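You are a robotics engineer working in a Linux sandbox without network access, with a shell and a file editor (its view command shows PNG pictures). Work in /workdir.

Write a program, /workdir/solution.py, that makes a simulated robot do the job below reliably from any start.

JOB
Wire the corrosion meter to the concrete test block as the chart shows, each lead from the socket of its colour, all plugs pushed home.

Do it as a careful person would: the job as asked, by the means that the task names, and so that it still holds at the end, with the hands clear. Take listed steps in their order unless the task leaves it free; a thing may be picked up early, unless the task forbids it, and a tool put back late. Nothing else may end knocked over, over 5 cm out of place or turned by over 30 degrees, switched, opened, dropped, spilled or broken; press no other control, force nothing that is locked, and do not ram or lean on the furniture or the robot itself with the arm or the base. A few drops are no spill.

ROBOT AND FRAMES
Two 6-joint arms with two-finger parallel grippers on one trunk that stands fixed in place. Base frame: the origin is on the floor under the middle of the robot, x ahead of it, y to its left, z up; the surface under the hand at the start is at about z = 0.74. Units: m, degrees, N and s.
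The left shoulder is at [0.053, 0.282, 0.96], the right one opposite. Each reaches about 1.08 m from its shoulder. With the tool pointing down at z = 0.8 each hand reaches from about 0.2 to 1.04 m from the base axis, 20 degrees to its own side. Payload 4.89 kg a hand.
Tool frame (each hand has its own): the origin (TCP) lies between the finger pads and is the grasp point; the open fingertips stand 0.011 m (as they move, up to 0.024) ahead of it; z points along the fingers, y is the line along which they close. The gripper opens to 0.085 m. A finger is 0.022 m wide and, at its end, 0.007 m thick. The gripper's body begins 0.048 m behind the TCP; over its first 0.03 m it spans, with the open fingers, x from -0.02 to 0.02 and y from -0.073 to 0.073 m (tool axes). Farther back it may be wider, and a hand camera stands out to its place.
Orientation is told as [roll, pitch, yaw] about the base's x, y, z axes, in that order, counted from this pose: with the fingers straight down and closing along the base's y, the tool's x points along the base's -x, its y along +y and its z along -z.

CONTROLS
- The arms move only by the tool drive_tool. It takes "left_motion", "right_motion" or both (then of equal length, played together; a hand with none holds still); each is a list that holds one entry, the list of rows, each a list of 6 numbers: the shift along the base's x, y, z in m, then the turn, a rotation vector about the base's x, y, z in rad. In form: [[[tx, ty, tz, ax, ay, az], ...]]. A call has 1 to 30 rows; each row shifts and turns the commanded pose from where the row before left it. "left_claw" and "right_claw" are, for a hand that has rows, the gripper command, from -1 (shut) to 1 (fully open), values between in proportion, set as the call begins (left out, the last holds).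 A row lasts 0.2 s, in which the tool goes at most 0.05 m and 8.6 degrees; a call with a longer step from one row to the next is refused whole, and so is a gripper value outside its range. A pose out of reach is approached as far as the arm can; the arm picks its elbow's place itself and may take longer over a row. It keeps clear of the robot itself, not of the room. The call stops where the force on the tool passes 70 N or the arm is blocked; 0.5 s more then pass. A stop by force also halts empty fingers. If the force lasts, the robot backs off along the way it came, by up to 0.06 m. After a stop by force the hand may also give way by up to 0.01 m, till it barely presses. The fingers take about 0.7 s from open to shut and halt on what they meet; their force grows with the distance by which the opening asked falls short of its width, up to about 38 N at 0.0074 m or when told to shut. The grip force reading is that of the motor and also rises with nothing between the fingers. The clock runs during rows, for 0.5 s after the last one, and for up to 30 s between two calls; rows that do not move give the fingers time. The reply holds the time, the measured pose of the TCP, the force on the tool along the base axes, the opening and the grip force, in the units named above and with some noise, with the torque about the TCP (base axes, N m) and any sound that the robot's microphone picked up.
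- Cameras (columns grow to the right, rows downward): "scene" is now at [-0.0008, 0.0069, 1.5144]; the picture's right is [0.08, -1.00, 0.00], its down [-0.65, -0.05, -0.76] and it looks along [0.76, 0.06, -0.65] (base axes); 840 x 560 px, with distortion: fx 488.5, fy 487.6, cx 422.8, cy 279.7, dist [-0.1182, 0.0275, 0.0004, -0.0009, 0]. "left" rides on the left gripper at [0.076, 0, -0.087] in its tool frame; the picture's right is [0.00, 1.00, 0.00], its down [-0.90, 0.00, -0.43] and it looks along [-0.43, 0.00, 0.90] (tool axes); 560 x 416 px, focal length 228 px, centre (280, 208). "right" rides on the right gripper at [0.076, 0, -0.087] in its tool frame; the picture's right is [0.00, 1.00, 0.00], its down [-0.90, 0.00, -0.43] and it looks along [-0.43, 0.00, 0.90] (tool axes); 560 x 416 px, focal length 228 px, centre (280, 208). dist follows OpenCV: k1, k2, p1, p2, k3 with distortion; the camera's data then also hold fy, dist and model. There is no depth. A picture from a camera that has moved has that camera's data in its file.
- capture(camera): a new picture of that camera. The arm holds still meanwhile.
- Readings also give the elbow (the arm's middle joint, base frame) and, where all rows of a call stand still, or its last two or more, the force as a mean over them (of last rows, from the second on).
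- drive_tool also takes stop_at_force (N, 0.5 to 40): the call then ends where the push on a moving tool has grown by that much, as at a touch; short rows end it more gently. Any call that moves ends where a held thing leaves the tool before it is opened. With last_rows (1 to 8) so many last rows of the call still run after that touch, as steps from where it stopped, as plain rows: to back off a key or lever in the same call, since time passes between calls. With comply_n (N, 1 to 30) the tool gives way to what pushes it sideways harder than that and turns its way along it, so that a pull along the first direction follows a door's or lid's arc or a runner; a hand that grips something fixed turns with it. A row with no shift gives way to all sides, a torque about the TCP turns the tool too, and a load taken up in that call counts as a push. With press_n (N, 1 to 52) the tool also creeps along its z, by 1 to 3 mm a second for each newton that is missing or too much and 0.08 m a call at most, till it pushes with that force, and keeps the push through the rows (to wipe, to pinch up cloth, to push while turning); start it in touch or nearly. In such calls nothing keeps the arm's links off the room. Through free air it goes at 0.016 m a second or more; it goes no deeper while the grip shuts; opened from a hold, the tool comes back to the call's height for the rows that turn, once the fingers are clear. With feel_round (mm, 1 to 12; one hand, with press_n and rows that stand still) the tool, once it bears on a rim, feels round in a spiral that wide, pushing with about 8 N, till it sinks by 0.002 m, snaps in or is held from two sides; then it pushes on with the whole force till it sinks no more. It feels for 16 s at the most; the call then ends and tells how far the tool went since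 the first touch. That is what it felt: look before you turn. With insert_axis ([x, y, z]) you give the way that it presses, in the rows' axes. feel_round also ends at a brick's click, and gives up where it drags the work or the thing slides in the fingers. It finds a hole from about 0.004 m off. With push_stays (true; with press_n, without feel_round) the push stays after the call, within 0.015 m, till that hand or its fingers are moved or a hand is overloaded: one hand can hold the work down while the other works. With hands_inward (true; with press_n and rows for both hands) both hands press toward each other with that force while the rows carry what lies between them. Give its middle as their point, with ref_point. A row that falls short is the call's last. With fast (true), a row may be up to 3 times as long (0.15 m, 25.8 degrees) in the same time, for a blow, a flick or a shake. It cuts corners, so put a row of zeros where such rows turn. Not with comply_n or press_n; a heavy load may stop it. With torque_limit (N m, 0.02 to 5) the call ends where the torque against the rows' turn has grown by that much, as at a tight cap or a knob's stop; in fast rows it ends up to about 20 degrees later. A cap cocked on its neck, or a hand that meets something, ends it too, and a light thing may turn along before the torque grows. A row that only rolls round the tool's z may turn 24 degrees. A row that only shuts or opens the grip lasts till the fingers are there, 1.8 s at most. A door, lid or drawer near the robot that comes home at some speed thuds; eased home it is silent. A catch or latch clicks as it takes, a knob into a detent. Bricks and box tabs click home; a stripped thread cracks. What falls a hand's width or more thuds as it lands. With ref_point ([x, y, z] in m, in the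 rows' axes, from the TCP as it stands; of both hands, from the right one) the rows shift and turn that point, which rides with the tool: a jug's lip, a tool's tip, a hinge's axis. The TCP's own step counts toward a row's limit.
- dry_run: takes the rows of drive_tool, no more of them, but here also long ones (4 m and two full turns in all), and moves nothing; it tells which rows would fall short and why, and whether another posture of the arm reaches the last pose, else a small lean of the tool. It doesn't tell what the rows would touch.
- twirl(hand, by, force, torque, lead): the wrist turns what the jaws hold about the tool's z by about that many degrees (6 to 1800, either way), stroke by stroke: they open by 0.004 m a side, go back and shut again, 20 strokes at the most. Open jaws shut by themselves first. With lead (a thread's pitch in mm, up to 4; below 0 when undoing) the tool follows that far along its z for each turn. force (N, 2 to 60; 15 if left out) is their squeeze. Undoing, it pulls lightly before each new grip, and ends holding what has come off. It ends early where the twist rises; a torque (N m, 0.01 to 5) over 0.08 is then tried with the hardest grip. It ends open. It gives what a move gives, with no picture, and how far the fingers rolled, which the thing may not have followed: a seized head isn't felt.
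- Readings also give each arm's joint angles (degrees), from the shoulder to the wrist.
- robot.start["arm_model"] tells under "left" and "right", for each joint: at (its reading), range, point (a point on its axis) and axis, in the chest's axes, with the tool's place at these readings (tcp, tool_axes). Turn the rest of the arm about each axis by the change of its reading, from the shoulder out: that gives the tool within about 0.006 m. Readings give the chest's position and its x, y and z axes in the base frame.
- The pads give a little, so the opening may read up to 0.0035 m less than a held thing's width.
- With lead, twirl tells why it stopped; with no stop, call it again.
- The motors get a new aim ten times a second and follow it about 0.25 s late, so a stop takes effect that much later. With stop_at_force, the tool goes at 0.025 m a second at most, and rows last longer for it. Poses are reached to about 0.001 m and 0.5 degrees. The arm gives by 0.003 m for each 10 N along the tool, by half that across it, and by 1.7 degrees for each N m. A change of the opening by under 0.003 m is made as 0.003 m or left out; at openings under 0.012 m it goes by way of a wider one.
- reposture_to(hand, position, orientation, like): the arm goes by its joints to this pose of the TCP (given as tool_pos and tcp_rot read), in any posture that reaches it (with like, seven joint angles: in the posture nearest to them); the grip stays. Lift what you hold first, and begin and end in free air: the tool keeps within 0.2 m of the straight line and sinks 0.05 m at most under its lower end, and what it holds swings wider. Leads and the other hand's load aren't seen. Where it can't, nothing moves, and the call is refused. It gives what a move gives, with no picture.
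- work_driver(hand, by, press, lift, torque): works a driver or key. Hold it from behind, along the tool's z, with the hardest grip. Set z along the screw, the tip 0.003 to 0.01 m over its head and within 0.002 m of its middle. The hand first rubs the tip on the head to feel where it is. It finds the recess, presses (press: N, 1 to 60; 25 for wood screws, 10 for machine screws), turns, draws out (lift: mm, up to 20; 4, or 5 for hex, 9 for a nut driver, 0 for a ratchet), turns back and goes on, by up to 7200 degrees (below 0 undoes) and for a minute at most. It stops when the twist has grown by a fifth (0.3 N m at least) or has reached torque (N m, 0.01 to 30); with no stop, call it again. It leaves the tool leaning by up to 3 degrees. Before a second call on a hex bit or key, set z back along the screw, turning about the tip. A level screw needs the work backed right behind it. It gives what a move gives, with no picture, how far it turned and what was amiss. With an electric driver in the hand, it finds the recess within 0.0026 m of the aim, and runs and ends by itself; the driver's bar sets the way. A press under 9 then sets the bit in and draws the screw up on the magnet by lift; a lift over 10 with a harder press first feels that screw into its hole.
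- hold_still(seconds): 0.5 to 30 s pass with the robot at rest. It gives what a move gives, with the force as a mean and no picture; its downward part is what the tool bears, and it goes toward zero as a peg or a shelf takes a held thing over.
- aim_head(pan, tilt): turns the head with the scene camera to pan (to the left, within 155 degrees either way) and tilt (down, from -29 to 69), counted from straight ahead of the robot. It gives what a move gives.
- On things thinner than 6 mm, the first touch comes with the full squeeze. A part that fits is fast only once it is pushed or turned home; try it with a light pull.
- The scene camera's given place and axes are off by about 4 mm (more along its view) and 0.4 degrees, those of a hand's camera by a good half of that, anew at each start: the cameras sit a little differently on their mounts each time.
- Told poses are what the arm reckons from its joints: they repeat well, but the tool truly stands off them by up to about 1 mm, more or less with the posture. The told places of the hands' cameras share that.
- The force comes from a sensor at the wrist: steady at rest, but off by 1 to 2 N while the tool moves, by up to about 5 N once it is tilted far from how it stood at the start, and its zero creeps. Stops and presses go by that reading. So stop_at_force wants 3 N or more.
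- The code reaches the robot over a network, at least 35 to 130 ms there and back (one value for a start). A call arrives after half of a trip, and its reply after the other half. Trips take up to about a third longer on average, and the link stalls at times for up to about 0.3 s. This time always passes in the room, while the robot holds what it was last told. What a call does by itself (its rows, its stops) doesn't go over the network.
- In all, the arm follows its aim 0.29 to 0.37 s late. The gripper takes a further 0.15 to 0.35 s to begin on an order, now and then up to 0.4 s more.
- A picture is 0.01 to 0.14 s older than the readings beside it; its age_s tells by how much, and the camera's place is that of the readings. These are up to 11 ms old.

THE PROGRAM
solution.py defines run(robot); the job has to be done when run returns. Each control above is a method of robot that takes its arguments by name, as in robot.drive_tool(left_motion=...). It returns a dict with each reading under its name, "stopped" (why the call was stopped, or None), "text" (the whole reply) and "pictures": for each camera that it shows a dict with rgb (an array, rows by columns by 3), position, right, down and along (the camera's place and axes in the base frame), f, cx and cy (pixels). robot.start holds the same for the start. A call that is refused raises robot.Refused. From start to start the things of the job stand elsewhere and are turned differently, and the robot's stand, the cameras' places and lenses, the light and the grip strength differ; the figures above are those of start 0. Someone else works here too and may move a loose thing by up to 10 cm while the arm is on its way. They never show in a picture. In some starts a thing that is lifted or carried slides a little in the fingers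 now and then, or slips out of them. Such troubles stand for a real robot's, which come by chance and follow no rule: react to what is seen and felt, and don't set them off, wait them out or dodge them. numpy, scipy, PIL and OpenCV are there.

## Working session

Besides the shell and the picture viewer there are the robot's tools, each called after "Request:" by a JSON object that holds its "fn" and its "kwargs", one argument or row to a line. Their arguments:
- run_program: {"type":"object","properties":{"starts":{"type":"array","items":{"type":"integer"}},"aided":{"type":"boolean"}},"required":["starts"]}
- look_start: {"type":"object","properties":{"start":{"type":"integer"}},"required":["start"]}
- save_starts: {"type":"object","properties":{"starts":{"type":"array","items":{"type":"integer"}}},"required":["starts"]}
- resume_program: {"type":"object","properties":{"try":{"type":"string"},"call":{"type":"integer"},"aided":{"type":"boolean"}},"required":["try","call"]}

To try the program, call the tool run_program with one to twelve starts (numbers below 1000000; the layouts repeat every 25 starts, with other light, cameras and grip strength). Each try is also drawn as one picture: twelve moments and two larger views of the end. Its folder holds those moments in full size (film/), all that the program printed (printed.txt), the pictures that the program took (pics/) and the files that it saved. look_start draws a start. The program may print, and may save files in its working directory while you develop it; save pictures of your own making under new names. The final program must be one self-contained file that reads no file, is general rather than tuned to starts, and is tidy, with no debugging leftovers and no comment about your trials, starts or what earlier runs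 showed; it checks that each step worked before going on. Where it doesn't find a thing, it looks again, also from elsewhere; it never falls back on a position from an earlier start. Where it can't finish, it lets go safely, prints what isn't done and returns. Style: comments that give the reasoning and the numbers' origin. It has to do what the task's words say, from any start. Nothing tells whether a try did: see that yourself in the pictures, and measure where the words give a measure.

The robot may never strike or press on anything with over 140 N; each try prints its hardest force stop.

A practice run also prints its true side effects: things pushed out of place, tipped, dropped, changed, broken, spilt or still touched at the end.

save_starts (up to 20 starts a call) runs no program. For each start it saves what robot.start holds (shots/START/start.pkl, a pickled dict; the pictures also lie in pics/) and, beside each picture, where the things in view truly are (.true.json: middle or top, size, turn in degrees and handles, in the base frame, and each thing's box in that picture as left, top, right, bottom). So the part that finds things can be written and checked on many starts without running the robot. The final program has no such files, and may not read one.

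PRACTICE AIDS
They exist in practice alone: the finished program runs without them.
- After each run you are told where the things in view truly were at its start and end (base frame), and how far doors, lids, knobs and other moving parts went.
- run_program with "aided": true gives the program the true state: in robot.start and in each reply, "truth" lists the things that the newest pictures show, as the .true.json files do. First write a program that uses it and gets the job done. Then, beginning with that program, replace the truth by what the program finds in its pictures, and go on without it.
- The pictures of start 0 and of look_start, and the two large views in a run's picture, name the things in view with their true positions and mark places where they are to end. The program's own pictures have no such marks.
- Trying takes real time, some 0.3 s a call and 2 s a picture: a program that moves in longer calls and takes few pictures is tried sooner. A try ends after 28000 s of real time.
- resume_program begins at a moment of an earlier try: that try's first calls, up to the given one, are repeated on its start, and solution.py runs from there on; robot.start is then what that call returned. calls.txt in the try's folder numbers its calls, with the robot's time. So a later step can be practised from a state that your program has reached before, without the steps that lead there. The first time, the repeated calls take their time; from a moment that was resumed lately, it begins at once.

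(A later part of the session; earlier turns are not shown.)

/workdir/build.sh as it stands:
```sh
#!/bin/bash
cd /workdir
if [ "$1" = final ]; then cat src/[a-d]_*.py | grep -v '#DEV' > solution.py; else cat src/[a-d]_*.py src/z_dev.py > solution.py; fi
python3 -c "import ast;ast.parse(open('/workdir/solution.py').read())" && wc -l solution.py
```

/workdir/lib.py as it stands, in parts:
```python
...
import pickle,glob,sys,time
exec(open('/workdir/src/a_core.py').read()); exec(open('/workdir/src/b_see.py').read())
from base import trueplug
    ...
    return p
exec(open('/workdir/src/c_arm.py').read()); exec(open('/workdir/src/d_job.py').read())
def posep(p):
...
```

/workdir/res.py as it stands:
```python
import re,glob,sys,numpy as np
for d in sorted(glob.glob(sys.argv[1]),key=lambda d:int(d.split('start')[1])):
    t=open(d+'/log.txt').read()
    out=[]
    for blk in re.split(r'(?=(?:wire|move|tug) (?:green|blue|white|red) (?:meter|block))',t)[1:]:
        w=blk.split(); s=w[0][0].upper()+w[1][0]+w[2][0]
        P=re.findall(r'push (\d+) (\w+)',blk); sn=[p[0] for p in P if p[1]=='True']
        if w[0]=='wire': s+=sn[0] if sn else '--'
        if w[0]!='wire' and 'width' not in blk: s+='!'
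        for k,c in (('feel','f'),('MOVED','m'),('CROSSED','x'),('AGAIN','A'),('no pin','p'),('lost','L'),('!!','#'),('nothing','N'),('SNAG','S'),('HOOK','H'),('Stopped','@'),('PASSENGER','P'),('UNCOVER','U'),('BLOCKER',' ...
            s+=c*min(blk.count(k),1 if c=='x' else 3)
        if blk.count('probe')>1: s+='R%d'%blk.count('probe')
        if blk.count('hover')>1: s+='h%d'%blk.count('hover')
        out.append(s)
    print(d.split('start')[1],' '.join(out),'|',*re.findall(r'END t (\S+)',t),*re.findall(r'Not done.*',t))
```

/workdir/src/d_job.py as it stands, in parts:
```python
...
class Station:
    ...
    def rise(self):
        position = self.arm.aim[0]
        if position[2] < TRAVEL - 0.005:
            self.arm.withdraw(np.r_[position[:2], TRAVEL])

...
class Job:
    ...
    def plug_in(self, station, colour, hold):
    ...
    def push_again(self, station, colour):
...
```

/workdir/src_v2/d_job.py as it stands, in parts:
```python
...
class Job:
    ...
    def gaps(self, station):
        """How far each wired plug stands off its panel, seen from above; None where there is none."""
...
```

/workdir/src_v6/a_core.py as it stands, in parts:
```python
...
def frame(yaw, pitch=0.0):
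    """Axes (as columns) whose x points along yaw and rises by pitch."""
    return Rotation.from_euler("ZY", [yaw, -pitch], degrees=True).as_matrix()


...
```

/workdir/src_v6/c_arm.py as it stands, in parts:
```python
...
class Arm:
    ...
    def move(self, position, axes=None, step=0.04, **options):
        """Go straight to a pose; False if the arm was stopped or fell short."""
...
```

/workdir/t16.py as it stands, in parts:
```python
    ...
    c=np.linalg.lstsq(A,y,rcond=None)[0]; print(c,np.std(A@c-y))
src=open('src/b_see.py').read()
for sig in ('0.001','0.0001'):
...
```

```bash
cd /workdir && python3 res.py 'runs/021*'; grep -h "DROP" runs/021*/log.txt | sed -E 's/\[[0-9]+\]//g' | cut -c1-90; grep -h '!!' runs/021*/log.txt | cut -c1-200 | head
```

```text
14000 Mgb Mbb Wwb--D MrmxSD Mwb Wwb--#D Mrmx Wrm34f Wwm20 Mbm Wbm28f Wgm28f Mwb Wwb20 Wrb20f Wgb20 Mbb Wbb20 | 918.5
14002 Mgb Wwb20 Wrm28f Wwm20 Mrb Wrb--D MbmSD Mrb Wrb--#SD Mbm Wbm20 Wgm34f Mrb Wrb20 MgbB Mgb Wgb20f Mbb Wbb28f | 881.1
14007 MgbSD Mgb MbbSD Mbb Wwb20 Mrm Wrm20 Wwm--xSUDh2 Wrb20f Mwmx Wwm20 Mbm Wbm20 Wgm20m Wgb28f Mbb Wbb20 | 834.4
14011 MbbSD Mbb Wwb--#SD Mrm Wrm--#SSD Mwb!xh2 Mrm Wrm34f Wwm20 Mbm Wbm28f Wgm20 Twb Wwb20 Mrb Wrb34f Wgb28f Mbb Wbb20f | 964.1
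14013 Mgb Wwb20 Wrm28f Wwm20 Wrb20 Wgb28f Mbm Wbm--#SD Mbb Wbb20f Mbm Wbm20 Wgm--#SSD Mgm Wgm20f | 780.4
14016 Mgb Mbb Wwb--#SSD Wrm28f Wwm34fm Mbm Wbm28f Mbb Wgm28f Mwb Wwb34f Wrb20 Wgb28f Mbb Wbb20 | 829.3
14019 Mgb Mbb Wwb--#SD Wrm20 Wwm20 Wbm20 Wgm--SD Mwbx Wwb20f Wrb28f Mgb Wgb20x Mbb Wbb34f Mgm Wgm34f | 828.8
14021 Mgb MbbSD Mbb Wwb28 Wrm28 Wwm20 MrbSD MbmSD Mrb Wrb20 Wgb20 Mbm Wbm28f Wgm34f Mbb Wbb20 | 825.4
   DROP ['wire', 'carry'] [0.6475, -0.4321, 0.8122] 0.0
   DROP ['move_away', 'carry'] [0.6697, 0.2421, 0.7851] 0.0
   DROP ['wire', 'carry'] [0.6488, -0.4347, 0.8398] 0.0
   DROP ['wire', 'carry'] [0.7682, -0.2982, 0.8397] 0.0
   DROP ['move_away', 'carry'] [0.7482, 0.2501, 0.7883] 0.0
   DROP ['present', 'carry'] [0.7569, -0.1983, 0.8351] 0.0
   DROP ['move_away', 'carry'] [0.6593, -0.2989, 0.7889] 0.0
   DROP ['move_away', 'carry'] [0.7538, -0.3166, 0.7854] 0.0
   DROP ['move_away', 'carry'] [0.6552, 0.2048, 0.7895] 0.0
   DROP ['move_away', 'carry'] [0.7789, -0.2203, 0.7767] 0.0
   DROP ['present', 'carry'] [0.6482, -0.2486, 0.8393] 0.0
   DROP ['insert', 'carry'] [0.7151, 0.01, 0.8325] 0.0
   DROP ['present', 'carry'] [0.7058, 0.2172, 0.8348] 0.0
   DROP ['insert', 'carry'] [0.7465, 0.2599, 0.8276] 0.0
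   DROP ['insert', 'carry'] [0.7652, -0.0606, 0.8318] 0.0
   DROP ['present', 'carry'] [0.6946, -0.2993, 0.8349] 0.0
   DROP ['present', 'carry'] [0.7068, 0.0816, 0.8353] 0.0
   DROP ['move_away', 'carry'] [0.7533, -0.2843, 0.7853] 0.0
   DROP ['move_away', 'carry'] [0.7613, -0.4434, 0.7864] 0.0
   DROP ['move_away', 'carry'] [0.7485, 0.2176, 0.7856] 0.0
   !! 115 ['heard: thud']
   !! 189 ['heard: thud']
   !! 72 ['heard: thud']
   !! 103 ['heard: thud']
   !! 190 ['heard: thud']
   !! 284 ['heard: thud']
   !! 73 ['heard: thud']
   !! 71 ['heard: thud']
```

```bash
cd /workdir && ./build.sh final && awk 'length>120{print FNR": "length}' solution.py; sed -n '1,60p' solution.py; sed -n '/^# -* grips/,/# ---- handling/p' solution.py
```

```text
1288 solution.py
"""Wire the corrosion meter to the concrete test block as the chart shows.

The left hand serves the meter and the right hand the block. Only the hand cameras are
used: they see the small parts from near by, and the arms never block them.

Each hand finds its row of sockets, and the left one reads the chart. Then the plugs go in
one at a time, from the inner sockets outward, with a fresh look at the bench before each.
A plug that lies awkwardly is first laid elsewhere. At the end all eight are looked over.

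Lengths are in m, angles in degrees and forces in N.
"""
from collections import Counter
from dataclasses import dataclass
from itertools import permutations, product
from typing import Callable

import cv2
import numpy as np
from scipy.optimize import least_squares
from scipy.spatial.transform import Rotation
from scipy.special import expit

UP = np.array([0.0, 0.0, 1.0])

# The bench and the two panels. The sizes of all parts are measured from pictures of them.
BENCH = 0.74            # height of the bench top
BENCH_FRONT = 0.25      # from the panels' faces to the bench's front edge
SOCKET_HEIGHT = 0.05    # above the bench
SOCKET_PITCH = 0.05
DISC_RADIUS = 0.0125    # of the coloured disc round a socket
COLOURS = ("green", "blue", "white", "red")   # the meter's sockets, from left to right

# Boxes, by their lowest and highest corner: either device from the middle of its sockets, the bench
# top from the middle of the meter's, and a wired plug with the room under it from its own socket.
CASE = np.array([[0.0, -0.125, -SOCKET_HEIGHT], [0.15, 0.125, 0.062]])
BENCH_TOP = np.array([[0.004 - BENCH_FRONT, -0.8, -SOCKET_HEIGHT - 0.001], [0.1, 0.5, -SOCKET_HEIGHT]])
WIRED_PLUG = np.array([[-0.043, -0.012, -SOCKET_HEIGHT], [0.0, 0.012, 0.008]])

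# The chart's four terminal dots, and the piece of each line that rises straight from its dot.
CHART_HEIGHT = 0.158
CHART_PITCH = 0.084
CHART_DOT = 0.011
CHART_STUB = (0.016, 0.018, 0.020)

# A plug, along its axis from the middle of its square body.
BODY_LENGTH = 0.032
BODY_WIDTH = 0.013
PIN_TIP = 0.034
RELIEF_END = -0.026
CORD_WIDTH = 0.004
SQUEEZED_CORD = 0.0025  # as the opening reads, since cord and pads give
LYING = BENCH + BODY_WIDTH / 2

# The gripper.
OPEN = 0.085
FINGERTIP = 0.0235      # ahead of the TCP while the fingers are nearly shut
FINGER_WIDTH = 0.022
FINGER_THICKNESS = 0.007


# ---------------------------------------------------------------- grips

TILT = 13               # of the tool over a level plug: keeps the gripper's body clear of the panels
LIFT = 0.07             # takes a held plug over the wired ones and their cords
TRAVEL = BENCH + 0.17   # TCP height at which the whole hand clears both devices

# Openings that leave about 5 mm a side round a plug's width, its length and a cord.
SIDE_OPENING = 0.024
END_OPENING = 0.040
CORD_OPENING = 0.016
RELEASE = 0.01          # more to let go of a plug that may have turned in the fingers


def hand_corners(opening):
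    """Points on the outside of the hand, in tool axes: fingertips, knuckles, body, wrist and camera."""
    return np.vstack([box_corners((-x, -y, z), (x, y, z)) + (shift, 0, 0) for x, y, z, shift in (
        (FINGER_WIDTH / 2, opening / 2 + FINGER_THICKNESS, FINGERTIP, 0), (0.02, 0.048, -0.025, 0),
        (0.02, 0.073, -0.048, 0), (0.04, 0.06, -0.085, 0), (0.025, 0.025, -0.075, 0.08))])


def grip_from_above(point, yaw, gap):
    """Tool pose over a point, facing along yaw, with the fingers' lowest corners gap above the bench."""
    axes = tool_axes(yaw, TILT)
    tips = np.r_[point[:2], BENCH + gap + FINGER_WIDTH / 2 * np.sin(np.radians(TILT))]
    return tips - FINGERTIP * axes[:, 2], axes


def side_grip(plug):
    """Takes a plug by its sides, a little behind its middle and just above any cord that lies beside it."""
    return grip_from_above(plug.centre - 0.003 * heading(plug.yaw), plug.yaw, CORD_WIDTH + 0.0005)


def end_grip(plug, yaw):
    """Pinches the body end to end, with the fingertips 3.8 mm above the axis of its pin and its cord.

    The hand faces along yaw with its thin side and leans back, so it fits right before a panel.
    """
    axes = tool_axes(yaw, 30)
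    return plug.centre + axes @ (0.0045, 0, -FINGERTIP - 0.0038), axes


@dataclass
class Grip:
    """A way to take a plug: what gives the tool's pose for it, the opening before and the width once shut."""
    pose: Callable
    opening: float
    width: float

    def meets(self, plug, other):
        """Whether the open fingers, on their way down round a plug, would touch another one."""
        position, axes = self.pose(plug)
        x, y, z = ((other.centre + PLUG_TOP @ frame(other.yaw).T - position) @ axes).T
        return ((abs(x) < FINGER_WIDTH / 2) & (abs(y) < self.opening / 2 + FINGER_THICKNESS) & (z < FINGERTIP)).any()


BY_SIDES = Grip(side_grip, SIDE_OPENING, BODY_WIDTH)


@dataclass
class Hold:
    """How a plug sits in the fingers: its centre in tool axes, and the tool's tilt that makes it level."""
    centre: np.ndarray
    tilt: float

    @property
    def axes(self):
        return tool_axes(0, self.tilt).T

    @property
    def tip(self):
        return self.centre + PIN_TIP * self.axes[:, 0]

    def moved(self, state):
        """After a shift in the plug's own axes, and a rise of its pin in degrees."""
        return Hold(self.centre + self.axes @ state[:3], self.tilt - state[3])


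# ---------------------------------------------------------------- the job

HOME_GAP = 0.002        # between plug and panel: three times the error with which it is seen
ROOM = 0.04             # outward of its socket, a plug lies clear of the next cord, which bulges out by up to 0.08
MOST_MOVES = 3          # of one plug to make room, so that two plugs aren't shuffled about for ever
ROUNDS = 48             # six steps for each plug; one that lies free takes a single step

# Shifts of the cameras from their places of rest: ahead, outward and up.
VIEWPOINTS = (0, 0, 0), (-0.04, -0.12, 0), (0.03, 0.08, -0.02)

# Poses of the tool before a row of sockets: shift, yaw and tilt. The first three cross their lines of
# sight, which gives the range; the last two are like those in which the plugs go in.
CALIBRATION_POSES = (((-0.08, -0.05, 0.09), 35, 40), ((-0.08, 0, 0.07), 0, 50), ((-0.08, 0.05, 0.09), -35, 40),
                     ((-0.055, 0.05, 0.04), 0, TILT), ((-0.055, -0.05, 0.04), 0, TILT))


class Station:
    """A device, the arm that serves it, and the colour that each of its sockets is to get."""

    def __init__(self, name, arm, outward, tints):
        self.name, self.arm, self.outward, self.tints = name, arm, outward, tints
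        self.row = None
        self.colours = COLOURS
        self.pushed = Counter()   # how often each colour's plug was pushed in
        self.wired = {}           # for each plug last seen in its socket, how far it stood off the panel

    def socket(self, colour):
        return self.row.disc(self.colours.index(colour))

    def waiting(self):
        """The colours that are still to be plugged in, from the inner socket outward."""
        return [colour for colour in self.colours[::-self.outward] if colour not in self.wired]

    def outward_of(self, colour, plug):
        """How far a plug lies outward of that colour's socket."""
        return (plug.centre - self.socket(colour)) @ heading(self.row.yaw + 90 * self.outward)

    def obstacles(self):
        """The boxes, in the row's axes, that the hand has to keep out of."""
        return [CASE] + [WIRED_PLUG + self.row.local(self.socket(colour)) for colour in self.wired]

    def find(self):
        """Find the row of sockets, and calibrate the camera on it."""
        # From 0.26 over the bench the camera takes in this arm's side of it, and the hand clears the chart.
        for x, y in ((0.71, 0.0), (0.66, 0.08), (0.76, -0.08)):
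            self.arm.move(np.array([x, y + 0.2 * self.outward - 0.07, BENCH + 0.26]), tool_axes(0, 12), opening=OPEN)
            row, contrast = find_row(self.arm.look(), self.tints, SOCKET_HEIGHT, SOCKET_PITCH, DISC_RADIUS, (0.6, 1.05))
            if contrast < 0.33:   # a true disc is at least 40 % off its panel's tone
                continue
            views = []
            for offset, yaw, tilt in CALIBRATION_POSES:
                self.arm.move(row.centre + frame(row.yaw) @ offset, tool_axes(row.yaw + yaw, tilt))
                views.append(self.arm.look())
            row, mount, misfit = calibrate(views, self.tints, row)
            self.arm.shift((-0.03, 0, 0.1))
            if misfit < 0.6:   # px; only the true row fits all five views that well
                self.row, self.arm.mount = row, mount
                return
        raise Unfinished(f"the {self.name}'s sockets weren't found")

    def rise(self):
        position = self.arm.aim[0]
        if position[2] < TRAVEL - 0.005:
            self.arm.withdraw(np.r_[position[:2], TRAVEL])

    def rest(self, offset=(0, 0, 0)):
        """Open the hand high over its side of the bench, from where the camera sees the loose plugs."""
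        self.rise()
        above = np.array([-0.094, 0.09 * self.outward, 0.19]) + np.multiply(offset, (1, self.outward, 1))
        position = self.row.centre + frame(self.row.yaw) @ above
        if np.linalg.norm(position - self.arm.aim[0]) > 0.001:
            self.arm.withdraw(position, tool_axes(self.row.yaw, 0), opening=OPEN)

    def leave(self):
        """Open the fingers where they are, then take the hand back from the work."""
        self.arm.grip(self.arm.width + 0.01)
        if self.row:
            self.rest((-0.03, 0, 0.08))


class Job:
    def __init__(self, robot):
        self.meter = Station("meter", Arm(robot, "left"), 1, COLOURS)
        self.block = Station("block", Arm(robot, "right"), -1, ("grey",) * 4)
        self.stations = self.meter, self.block
        self.setbacks = Counter()   # failed attempts, by station and colour
        self.stuck = Counter()      # the same, since that plug was last drawn elsewhere
        self.moves = Counter()      # how often that plug was laid elsewhere
        self.overview = {}          # the newest maps from each station's place of rest
        self.loose = {}             # the loose plugs in them, by the station that each is to go to and its colour

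    def open_ends(self, colour):
        return [station for station in self.stations if colour not in station.wired]

    def open_sockets(self):
        return [(station, colour) for colour in COLOURS for station in self.open_ends(colour)]

    # ---- looking

    def read_chart(self):
        arm, row = self.meter.arm, self.meter.row
        # The chart stands behind the gap between the devices. The hand tilts up first, well before it.
        arm.move(row.centre + (-0.06, -0.1, 0.2), tool_axes(0, 40))
        for offset in ((0, -0.1, 0.27), (0.02, -0.06, 0.25), (-0.02, -0.14, 0.29)):
            arm.move(row.centre + offset)
            colours = read_chart(arm.look(), row.centre[0])
            if colours:
                self.block.colours = colours
                return
        raise Unfinished("the chart couldn't be read")

    def lead_maps(self, arm, subject="loose"):
        """Take a picture of the "loose", "wired" or "held" plugs, and blank what can't be one of them."""
        view = arm.look()
        position, axes = arm.pose
        hand = np.zeros(view.rgb.shape[:2], bool)
        cases, wired = hand.copy(), hand.copy()
        hand[340:] = True   # the gripper's body
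        for side in (1, -1):
            inner, outer = side * (arm.width / 2 - 0.0005), side * (arm.width / 2 + 0.012)
            hand |= view.shows_box(position, axes, (-0.012, inner, -0.06), (0.012, outer, FINGERTIP + 0.001))
            hand |= view.shows_box(position, axes, (-0.02, outer, -0.07), (0.02, side * 0.09, 0.002))
        for station in self.stations:
            turn = frame(station.row.yaw)
            cases |= view.shows_box(station.row.centre, turn, CASE[0] - 0.001, CASE[1] + 0.001)
            for colour in station.wired:
                wired |= view.shows_box(station.socket(colour), turn, (-0.043, -0.008, -0.008), (0, 0.008, 0.008))
        row = self.meter.row
        bench = view.shows_box(row.centre, frame(row.yaw), *BENCH_TOP) & ~(hand | cases | wired)
        if subject == "held":
            bench[200:, 250:310] = False   # between the fingers
        hidden = {"loose": ~bench, "wired": hand | cases, "held": np.zeros_like(hand)}[subject]
        return LeadMaps(view, hidden, bench)

    def survey(self, offset):
        """Look the bench over with both cameras, and note the loose plugs."""
        sightings = []
        for station in self.stations:
            station.rest(offset)
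            maps = self.overview[station] = self.lead_maps(station.arm)
            reach = np.sort([-0.25 * station.outward, 0.42 * station.outward])
            low, high = station.row.centre[:2] + (-BENCH_FRONT, reach[0]), station.row.centre[:2] + (0.09, reach[1])
            for colour in filter(self.open_ends, COLOURS):
                sightings += maps.lying_plugs(colour, low, high)
        # Of a lead's two plugs the left one goes to the meter; one seen alone goes to the nearer device.
        middle = (self.meter.row.centre[1] + self.block.row.centre[1]) / 2
        self.loose = {}
        for colour in COLOURS:
            ends = self.open_ends(colour)
            plugs = [plug for plug in distinct(sightings) if plug.colour == colour and plug.score > 0.55][:len(ends)]
            plugs.sort(key=lambda plug: -plug.centre[1])
            if len(plugs) < len(ends):
                ends = [station for station in ends if plugs and (plugs[0].centre[1] - middle) * station.outward > 0]
            self.loose.update({(station, colour): plug for station, plug in zip(ends, plugs)})

    def lead_points(self, colour):
        return np.vstack([maps.on_bench(maps.maps[colour]) for maps in self.overview.values()])

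    def see_hold(self, arm, colour, hold):
        """Where the plug now sits in the fingers; None if it isn't seen there, or another cord rides on it."""
        maps = self.lead_maps(arm, "held")
        position, axes = arm.pose

        def pose(state):
            return position + axes @ hold.moved(state).centre, axes @ hold.moved(state).axes

        spread = np.array([0.003, 0.001, 0.0015, 5])
        rough, score = maps.fit(colour, pose, np.zeros(4), spread, lambda state: 1.5 * state / spread)
        if score < 0.2 or maps.covering(colour, *pose(rough)):
            return None
        # Sideways the outline is sure, and it takes out the camera's error, as the socket's place shares it.
        sideways = rough * (0, 1, 0, 0)
        rows = mark_rows(maps.view, *pose(rough))
        if rows is None:
            state = rough
        else:
            # The body hides more of the pin as that dips, 0.5 px a degree; a row is good to 0.4 px.
            def misfit(state):
                centre, turn = pose(state)
                drawn = maps.view.pixels(centre + MARKS @ turn.T)[:, 1]
                return np.r_[(drawn - rows) / 0.4, (state - sideways) / spread]

            state = least_squares(misfit, rough, x_scale=spread).x
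        # A plug that lay flat and stayed put is known better from the grip than from this picture.
        moved = abs(state[3]) > 3.5 or np.linalg.norm(state[[0, 2]]) > 0.003
        return hold.moved(state if moved else sideways)

    def see_wired(self, station):
        """Note which of the pushed plugs sit in their sockets, and how far each stands off the panel."""
        row, turn = station.row, frame(station.row.yaw)
        station.wired = {}
        station.rise()
        # From here the camera, which trails the fingers, looks straight down along the panel.
        for side in (0.02, 0.07, -0.02):
            above = 0.02, side * station.outward, TRAVEL - row.centre[2]
            station.arm.withdraw(row.centre + turn @ above, tool_axes(row.yaw, 0))
            maps = self.lead_maps(station.arm, "wired")
            for colour in station.pushed.keys() - station.wired.keys():
                home = station.socket(colour) - turn[:, 0] * BODY_LENGTH / 2
                state, score = maps.fit(colour, lambda s: (home + turn @ (-s[0], s[1], 0), turn), (0, 0), 0.001)
                if score > 0.4:
                    station.wired[colour] = state[0]
            if len(station.wired) == len(station.pushed):
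                return

    # ---- planning

    def clearance(self, pose, opening):
        """The least distance from the hand to a device or a wired plug; below 0 where it would reach into one."""
        position, axes = pose
        points = position + hand_corners(opening) @ axes.T
        return min(np.maximum(low - station.row.local(points), station.row.local(points) - high).max(1).min()
                   for station in self.stations for low, high in station.obstacles())

    def can_take(self, plug, margin=0.008):
        """Whether the side grip fits, and the wrist, which turns by 175 degrees either way, can face along it."""
        return bool(self.clearance(side_grip(plug), SIDE_OPENING) > margin and abs(plug.yaw) < 150)

    def grips(self, station, plug):
        """The ways to take a plug that the devices leave room for: by its sides if possible, and by its ends."""
        inward = station.row.yaw
        facing = plug.yaw - 90 * np.sign(wrap(plug.yaw - inward))

        def by_ends(seen):
            yaw = facing + wrap(2 * (seen.yaw + 90 - facing)) / 2
            # Where a finger would meet the panel, the hand turns square to it by up to 8 degrees,
            # which the plug follows as the fingers shut; what is still missing it stays back.
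            for most in (0, 4, 8):
                position, axes = end_grip(seen, yaw - np.clip(wrap(yaw - inward), -most, most))
                missing = 0.002 - self.clearance((position, axes), END_OPENING)
                if missing < 0:
                    break
            return position - np.clip(missing, 0, 0.004) * heading(inward), axes

        return [BY_SIDES] * self.can_take(plug) + [Grip(by_ends, END_OPENING, BODY_LENGTH)]

    def in_the_way(self, station, plug, grip):
        """The loose plugs on that side that a finger would come down on."""
        return [other for (there, colour), other in self.loose.items()
                if there is station and colour != plug.colour and grip.meets(plug, other)]

    def clutter(self, plug):
        """The share of the bench round a plug that other leads take up."""
        patch = plug.centre + level_grid((-0.03, -0.014), (0.036, 0.014), 0, 0.002) @ frame(plug.yaw).T
        return max((sample(maps.others(plug.colour), maps.view.pixels(patch)) > 0.5).mean()
                   for maps in self.overview.values())

    def endangered(self, station, plug):
        """Whether a plug lies in the open now, but would be buried by a cord that is wired before it."""
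        due = station.waiting()[0]
        in_open = not station.wired or station.outward_of(due, plug) > -0.03
        return (plug.colour != due and in_open and station.outward_of(plug.colour, plug) < ROOM
                and self.moves[station, plug.colour] < 2)

    def urgency(self, station, colour, plug):
        """Lower goes first: endangered plugs, then the sockets from the inside outward, the sides in turn.

        In that order no plug has to be fetched from under a wired cord, or be carried round one.
        A plug that isn't seen waits for the other side's; after three setbacks it lets the next one pass.
        """
        if plug and self.endangered(station, plug):
            rank = -2 if self.can_take(plug) else -1.5
        else:
            rank = station.waiting().index(colour) + 0.1 * len(station.wired) + 0.4 * (plug is None)
        return rank + 0.4 * self.setbacks[station, colour]

    def free_place(self, station, plug, pose, due):
        """The hand's pose that lays a plug, held in that pose, clear of the other leads.

        A plug that is due has to be easy to take there; any other has to lie outward of its socket.
        """
        row, (position, axes) = station.row, pose
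        outward = heading(row.yaw + 90 * station.outward)
        others = [other for other in self.loose.values() if other.colour != plug.colour]
        sooner = station.waiting()[:station.waiting().index(plug.colour)]
        earlier = [self.loose[station, colour] for colour in sooner if (station, colour) in self.loose]
        # The cord follows its plug, the less the farther along it, and stays put beyond 0.33 m.
        cord = np.vstack([self.lead_points(plug.colour), plug.centre])
        follows = (1 - distance(cord, plug.centre) / 0.33).clip(0)[:, None]
        # The plug is to point away from its cord, and a little toward the panel, where the hand has most room.
        wanted = np.clip(wrap(row.yaw + 80 * station.outward - plug.yaw), -45, 45)
        nearest = max(station.outward_of(plug.colour, plug) - 0.04, -np.inf if due else ROOM + 0.015)
        backs, outs = np.arange(0.02, BENCH_FRONT - 0.045, 0.01), nearest + np.arange(5) * 0.02
        best, best_cost = None, np.inf
        for back, out, turn in product(backs, outs, (wanted, 0)):
            centre = np.r_[(station.socket(plug.colour) - back * heading(row.yaw) + out * outward)[:2], LYING]
            place = Plug(plug.colour, centre, wrap(plug.yaw + turn))
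            down = centre + frame(turn) @ (position - plug.centre), frame(turn) @ axes
            if due and not self.can_take(place, 0.025) or self.clearance(down, END_OPENING + RELEASE) < 0.006:
                continue
            # The fingers need 0.065 to the next plug along this one and 0.035 beside it.
            gaps = [((other.centre - centre) @ frame(place.yaw))[:2] / (0.065, 0.035) for other in others]
            cost = self.clutter(place) + 0.5 * sum(max(0, 1 - np.hypot(*gap)) for gap in gaps)
            # The cord mustn't come to lie on a plug that is taken before this one. Stray pixels don't count.
            trail = cord + follows * (centre - plug.centre)
            cost += 10 * sum(max(0, 0.03 - np.sort(distance(trail, other.centre))[:10].max()) for other in earlier)
            # Going along the panel is cheaper than going across the other leads.
            cost += np.abs(row.local(centre) - row.local(plug.centre)) @ (1.5, 0.5, 0) + 0.001 * abs(wanted - turn)
            if cost < best_cost:
                best, best_cost = down, cost
        return best

    # ---- handling
```

```bash
cd /workdir && sed -n '/# ---- handling/,$p' solution.py
```

```text
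    # ---- handling

    def hover(self, station, pose, opening):
        """Bring the open hand 40 mm over a grip, and 10 mm short of it; False if it doesn't get there."""
        arm, (position, axes) = station.arm, pose
        above = position + 0.04 * UP - 0.01 * unit(axes[:, 2] * (1, 1, 0))
        if np.linalg.norm(above - arm.aim[0]) > 0.03:
            for other in self.stations:
                if other is not station and abs(other.arm.aim[0][1] - above[1]) < 0.25:
                    other.rest((0, 0.08, 0))
            station.rise()
            arm.move(np.r_[above[:2], TRAVEL], axes, opening=opening)
        return arm.move(above, axes)

    def approach(self, station, plug, grip):
        """Hover over a plug till a near look agrees with the hand's place; gives the plug as last seen."""
        for _ in range(4):
            pose = grip.pose(plug)
            if self.clearance(pose, grip.opening) < 0 or not self.hover(station, pose, grip.opening):
                return None
            # The search is wide, as the plug may have been moved since it was seen.
            seen = self.lead_maps(station.arm).lying_plugs(plug.colour, plug.centre[:2] - 0.12, plug.centre[:2] + 0.12)
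            if not seen:
                return None
            now = min(seen, key=lambda other: np.linalg.norm(other.centre - plug.centre) - 0.1 * other.score)
            if np.linalg.norm(now.centre - plug.centre) < 0.01 and abs(wrap(now.yaw - plug.yaw)) < 15:
                return now
            plug = now
        return None

    def close_on(self, arm, pose, opening, width):
        """Bring the open fingers round something that wide and shut them; backs off if that fails."""
        hover, (position, axes) = arm.aim, pose
        arm.move(position - 0.018 * axes[:, 2], axes)
        arm.move(position, axes, step=0.005, stop_at_force=6)
        short = (position - arm.pose[0]) @ axes[:, 2]
        if short < 0.003:
            arm.grip(0)
            if arm.holds(width):
                return True
            arm.grip(opening)
        arm.move(*hover)
        return False

    def move_away(self, station, plug, due, waiting=()):
        """Carry a plug to a free place, or first the one that is in the fingers' way; waiting are those it blocks."""
        arm, grips = station.arm, self.grips(station, plug)
        if self.stuck[station, plug.colour]:
            grips.reverse()   # the grip by the ends stays above any cord that lies beside the plug
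        grip = min(grips, key=lambda way: bool(self.in_the_way(station, plug, way)))
        for other in self.in_the_way(station, plug, grip):
            if other.colour not in waiting and self.moves[station, other.colour] < MOST_MOVES:
                return self.move_away(station, other, False, (*waiting, plug.colour))
        plug = self.approach(station, plug, grip)
        place = plug and self.free_place(station, plug, grip.pose(plug), due)
        if not place or not self.close_on(arm, grip.pose(plug), grip.opening, grip.width):
            return False
        (position, axes), (down, down_axes) = arm.aim, place
        carried = arm.carry(position - 0.02 * axes[:, 2]) and arm.carry(down + 0.02 * UP, down_axes)
        arm.move(np.r_[arm.aim[0][:2], down[2] + 0.001], step=0.005, stop_at_force=4)
        arm.grip(grip.opening + RELEASE)
        self.moves[station, plug.colour] += 1
        return carried

    def take_cord(self, colour, end):
        """Grip a lead by its cord, as near to that end as there is room; gives the arm and the place."""
        row = self.meter.row

        def grip(spot):
            point, yaw = spot
            yaws = [facing for facing in (wrap(yaw), wrap(yaw + 180)) if abs(facing) < 130]
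            poses = [grip_from_above(point, facing, 0.0005) for facing in yaws]
            return max(poses, key=lambda pose: self.clearance(pose, CORD_OPENING))

        # For about 0.16 m from a wired plug the cord hangs in the air, where it can't be ranged.
        anchors = [station.socket(colour) for station in self.stations if colour in station.wired]
        spots = [spot for maps in self.overview.values() for spot in maps.cord_spots(colour)
                 if self.clearance(grip(spot), CORD_OPENING) > 0.012 and row.local(spot[0])[0] > 0.015 - BENCH_FRONT
                 and distance(spot[0], end) > 0.05 and all(distance(spot[0], anchor) > 0.16 for anchor in anchors)]
        for _ in range(3):
            if not spots:
                break
            spot = min(spots, key=lambda other: distance(other[0], end))
            spots = [other for other in spots if distance(other[0], spot[0]) > 0.04]
            station = min(self.stations, key=lambda other: abs(other.row.centre[1] - spot[0][1]))
            position, axes = grip(spot)
            if not self.hover(station, (position, axes), CORD_OPENING):
                continue
            # Only a cord that lies on the bench shows at the same place from here too.
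            near = [point for point, _ in self.lead_maps(station.arm).cord_spots(colour)]
            point = min(near, key=lambda other: distance(other, spot[0]), default=None)
            if near and distance(point, spot[0]) < 0.02:
                if self.close_on(station.arm, (position + point - spot[0], axes), CORD_OPENING, SQUEEZED_CORD):
                    return station.arm, point
        return None, None

    def tug(self, station, colour, plug=None):
        """Draw a plug that is out of reach, or out of sight, into the open by its cord."""
        row = station.row
        if plug:
            end = plug.centre
        else:
            cord = np.vstack([self.lead_points(colour), row.centre])
            end = cord[(cord[:, 1] * station.outward).argmax()]
        arm, point = self.take_cord(colour, end)
        if not arm:
            return
        # Drawn on by as far as the plug is away, the cord leaves the plug on this clear spot.
        target = row.local(point + unit(point - end) * np.clip(distance(point, end), 0.07, 0.15))
        target[0] = np.clip(target[0], 0.04 - BENCH_FRONT, -0.11)
        pull = (row.centre + frame(row.yaw) @ target - point) * (1, 1, 0)
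        if arm.carry(arm.aim[0] + 0.012 * UP):
            arm.shift(pull, step=0.005, stop_at_force=5)
        arm.grip(CORD_OPENING)

    def back_off(self, station, depth):
        """Bring a held plug straight back till the tool is that far before the panel."""
        excess = station.row.local(station.arm.aim[0])[0] + depth
        return excess < 0 or station.arm.carry(station.arm.aim[0] - excess * heading(station.row.yaw))

    def present(self, station, colour, hold):
        """Carry a held plug before its socket and see how it sits; None if it is snagged, lost or askew."""
        arm, row = station.arm, station.row
        if not self.back_off(station, 0.075):
            return None
        # From here the camera sees the plug against the bench, and the hand clears the wired plugs.
        # A cord far below may seem to ride on the pin, but not from both places.
        for offset in ((-0.115, 0, 0.045), (-0.13, 0.015 * station.outward, 0.045)):
            ready = station.socket(colour) + frame(row.yaw) @ offset
            if not (arm.carry(ready, tool_axes(row.yaw, 0)) and arm.holds(BODY_WIDTH)):
                return None
            seen = self.see_hold(arm, colour, hold)
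            if seen:
                return seen if abs(seen.tilt - TILT) < 12 else None
        return None

    def push_home(self, station, home):
        """Push ever harder till the plug snaps; home is the tool's place once the plug is in."""
        arm, inward = station.arm, heading(station.row.yaw)

        def push(limit):
            # The hand gives by 0.3 mm a newton, so it is aimed well beyond.
            arm.shift(((home - arm.aim[0]) @ inward + 0.012) * inward, step=0.002, stop_at_force=limit)
            # A stop takes the load off. Otherwise most of it is eased here, as the opened hand would spring forward.
            load = -arm.force @ inward
            if load > 10:
                arm.shift(-0.00025 * load * inward)

        # The fingers hold a plug against about 40 N.
        for limit in (20, 28, 34, 40):
            push(limit)
            if arm.snapped:
                push(max(limit, 34))   # the snap comes up to 2 mm early
                return True
        return (home - arm.pose[0]) @ inward < 0.002

    def insert(self, station, colour, hold, lean):
        """Put a presented plug into its socket, its pin raised by lean; draws it out again if it jams."""
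        arm, row = station.arm, station.row
        inward = heading(row.yaw)
        axes = tool_axes(row.yaw, hold.tilt + lean)
        touch = station.socket(colour) - axes @ hold.tip + 0.0003 * UP
        if not arm.carry(touch - 0.02 * inward + 0.012 * UP, axes):
            return False
        arm.move_exactly(touch - 0.006 * inward, axes, step=0.01)
        if not arm.holds(BODY_WIDTH):
            return False
        arm.snapped = False
        # With 6 N the pin goes over 10 mm into its socket, so what stops it before that is the rim.
        entered = arm.move(touch + 0.008 * inward, step=0.002, stop_at_force=6)
        if not entered:
            arm.drive([STILL] * 3, press_n=10, feel_round=5, insert_axis=inward.tolist())
            arm.aim = arm.pose
            entered = (arm.pose[0] - touch) @ inward > 0.0055
        if entered and self.push_home(station, touch + (PIN_TIP - BODY_LENGTH / 2) * inward):
            return True
        arm.shift(-((arm.aim[0] - touch) @ inward + 0.02) * inward, step=0.004)
        return False

    def plug_in(self, station, colour, hold):
        # The push bends the wrist so that the pin dips. A pin that is 5 degrees off jams.
        for lean in (0.5, 3, -3):
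            hold = self.present(station, colour, hold)
            if not hold:
                return False
            if self.insert(station, colour, hold, lean):
                return True
        return False

    def put_back(self, station, pose):
        """Lay a held plug down where it was taken, which is known to be free."""
        arm, (position, axes) = station.arm, pose
        if arm.width > BODY_WIDTH / 2:
            self.back_off(station, 0.1)
            arm.carry(position + LIFT * UP, axes)
            arm.move(np.r_[arm.aim[0][:2], position[2]], step=0.005, stop_at_force=4)

    def wire(self, station, plug):
        """Take a plug from the bench and push it into its socket, or first uncover it; False on a setback."""
        arm, colour = station.arm, plug.colour
        plug = self.approach(station, plug, BY_SIDES)
        # A cord that lies over the plug would ride along, and be pinched against the panel.
        cover = plug and self.loose.get((station, plug.under))
        if cover and self.moves[station, cover.colour] < MOST_MOVES and self.setbacks[station, colour] < 3:
            return self.move_away(station, cover, False, (colour,))
        if not plug or not self.close_on(arm, side_grip(plug), SIDE_OPENING, BODY_WIDTH):
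            return False
        position, axes = taken_at = arm.pose
        # The shut fingers have centred the plug, which still lies level.
        tilt = np.degrees(np.arcsin(axes[:, 2] @ heading(plug.yaw)))
        hold = Hold((plug.centre - position) @ axes * (1, 0, 1), tilt)
        pushed = False
        try:
            if plug.under:
                # Drawn back by its own length, the plug comes out from under a cord across its front.
                arm.carry(position - 0.045 * heading(plug.yaw) + 0.002 * UP)
            pushed = arm.carry(arm.aim[0] + LIFT * UP) and self.plug_in(station, colour, hold)
        finally:
            if not pushed:
                self.put_back(station, taken_at)
            arm.grip(SIDE_OPENING)
        if pushed:
            station.pushed[colour] += 1
            self.check(station)
        return colour in station.wired

    def push_again(self, station, colour):
        arm, row, gap = station.arm, station.row, station.wired[colour]
        inward = heading(row.yaw)
        centre = station.socket(colour) - (BODY_LENGTH / 2 + gap) * inward
        position, axes = side_grip(Plug(colour, centre, row.yaw))
        position += (centre[2] - LYING) * UP
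        station.pushed[colour] += 1
        pose = position, axes
        if self.hover(station, pose, SIDE_OPENING) and self.close_on(arm, pose, SIDE_OPENING, BODY_WIDTH):
            arm.snapped = False
            self.push_home(station, position + gap * inward)
            arm.grip(SIDE_OPENING)

    def check(self, station):
        """Look the plugs over, and push on any that stands off its panel, three times in all at most."""
        while True:
            self.see_wired(station)
            proud = [colour for colour, gap in station.wired.items() if gap > HOME_GAP and station.pushed[colour] < 3]
            if not proud:
                return
            self.push_again(station, proud[0])

    # ---- the whole job

    def choose(self):
        """The station and the colour of the most urgent socket; looks from elsewhere too if its plug isn't seen."""
        for offset in VIEWPOINTS:
            self.survey(offset)
            end = min(self.open_sockets(), key=lambda end: self.urgency(*end, self.loose.get(end)))
            if end in self.loose:
                break
        return end

    def handle(self, station, colour):
        """Take the next step for the plug of that socket."""
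        end = station, colour
        plug = self.loose.get(end)
        if not plug:
            self.setbacks[end] += 1
            # A cord may have hidden it in its socket.
            if station.pushed[colour]:
                self.check(station)
            if colour not in station.wired:
                self.tug(station, colour)
        elif self.stuck[end] >= 2:
            # Where the fingers can't get a clean hold, the plug is first drawn to another place.
            self.stuck[end] = 0
            self.tug(station, colour, plug)
        else:
            due = not self.endangered(station, plug)
            awkward = self.stuck[end] or self.in_the_way(station, plug, BY_SIDES)
            if due and self.can_take(plug) and (not awkward or self.moves[end] >= MOST_MOVES):
                done = self.wire(station, plug)
            else:
                done = self.move_away(station, plug, due)
            self.stuck[end] = 0 if done else self.stuck[end] + 1
            self.setbacks[end] += not done

    def do(self):
        for station in (self.block, self.meter):
            station.find()
            station.rest()
        self.read_chart()
        for _ in range(ROUNDS):
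            # The bench is looked over anew before each step, since moving one lead shifts others.
            self.handle(*self.choose())
            for station in self.stations:
                station.rest()
            if not self.open_sockets():
                # Work on the later leads may have pulled at the earlier ones.
                for station in self.stations:
                    self.check(station)
                    station.rest()
            if not self.open_sockets():
                return

    def left_undone(self):
        undone = [f"the {colour} lead isn't plugged into the {station.name}" for station, colour in self.open_sockets()]
        return undone + [f"the {colour} plug stands {gap * 1000:.0f} mm off the {station.name}"
                         for station in self.stations for colour, gap in station.wired.items() if gap > HOME_GAP]


def run(robot):
    job = Job(robot)
    for step in (job.do, job.meter.leave, job.block.leave):
        try:
            step()
        except (Unfinished, robot.Refused) as reason:
            print("Stopped:", reason)
    undone = job.left_undone()
    print("Not done: " + "; ".join(undone) if undone else "All eight plugs are home.")
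```

```bash
cd /workdir && python3 - <<'EOF'
def sub(path, old, new):
    t=open(path).read()
    assert t.count(old)==1,(path,t.count(old),old)
    open(path,'w').write(t.replace(old,new))
A='src/a_core.py'; B='src/b_see.py'; C='src/c_arm.py'; D='src/d_job.py'
sub(D,'''        row, turn = station.row, frame(station.row.yaw)
        station.wired = {}
        station.rise()
''','''        row, turn, gaps = station.row, frame(station.row.yaw), {}
        station.rise()
''')
sub(D,'''station.pushed.keys() - station.wired.keys():''','''station.pushed.keys() - gaps.keys():''')
sub(D,'''                if score > 0.4:
                    station.wired[colour] = state[0]
            if len(station.wired) == len(station.pushed):
                return
''','''                if score > 0.4:   # about half of what a wired plug scores in plain view
                    gaps[colour] = state[0]
            if len(gaps) == len(station.pushed):
                break
        station.wired = gaps
''')
sub(D,'''        # Of a lead's two plugs the left one goes to the meter; one seen alone goes to the nearer device.
''','''        # A plug in plain view scores 0.7 or more. Of a lead's two plugs the left one goes to the
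        # meter; one that is seen alone goes to the nearer device.
''')
sub(D,'''        spread = np.array([0.003, 0.001, 0.0015, 5])
''','''        # How far it may have slid: along, across (where the pads guide it), up, and in pitch.
        spread = np.array([0.003, 0.001, 0.0015, 5])
''')
sub(D,'''        arm.move(position, axes, step=0.005, stop_at_force=6)
        short =''','''        arm.move(position, axes, step=0.005, stop_at_force=6)
        # A finger that lands on another plug stops some 10 mm short; 3 mm still leave a good hold.
        short =''')
sub(D,'''        self.stuck = Counter()      # the same, since that plug was last drawn elsewhere
''','''        self.stuck = Counter()      # those of them in a row, since that plug was last shifted
''')
sub(D,'''    def plug_in(self, station, colour, hold):
''','''    def plug_in(self, station, colour, hold):
        """Try three times to put a held plug in, with a new look at it each time."""
''')
sub(D,'''    def push_again(self, station, colour):
''','''    def push_again(self, station, colour):
        """Take hold of a plug that stands off its panel, and push it the rest of the way."""
''')
sub(D,'''            awkward = self.stuck[end] or''','''            # What failed where the plug lies would fail there again, so it is laid elsewhere first.
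            awkward = self.stuck[end] or''')
EOF
./build.sh final && awk 'length>120{print FNR": "length}' solution.py; grep -n -i "dev\b\|trial\|start [0-9]\|open(" solution.py; python3 -c "
import runpy; runpy.run_path('solution.py')" && cp solution.py final_v1.py && md5sum solution.py
```

```text
1294 solution.py
55ef8831d0768cf69c5f7ae87bf3eb64  solution.py
```

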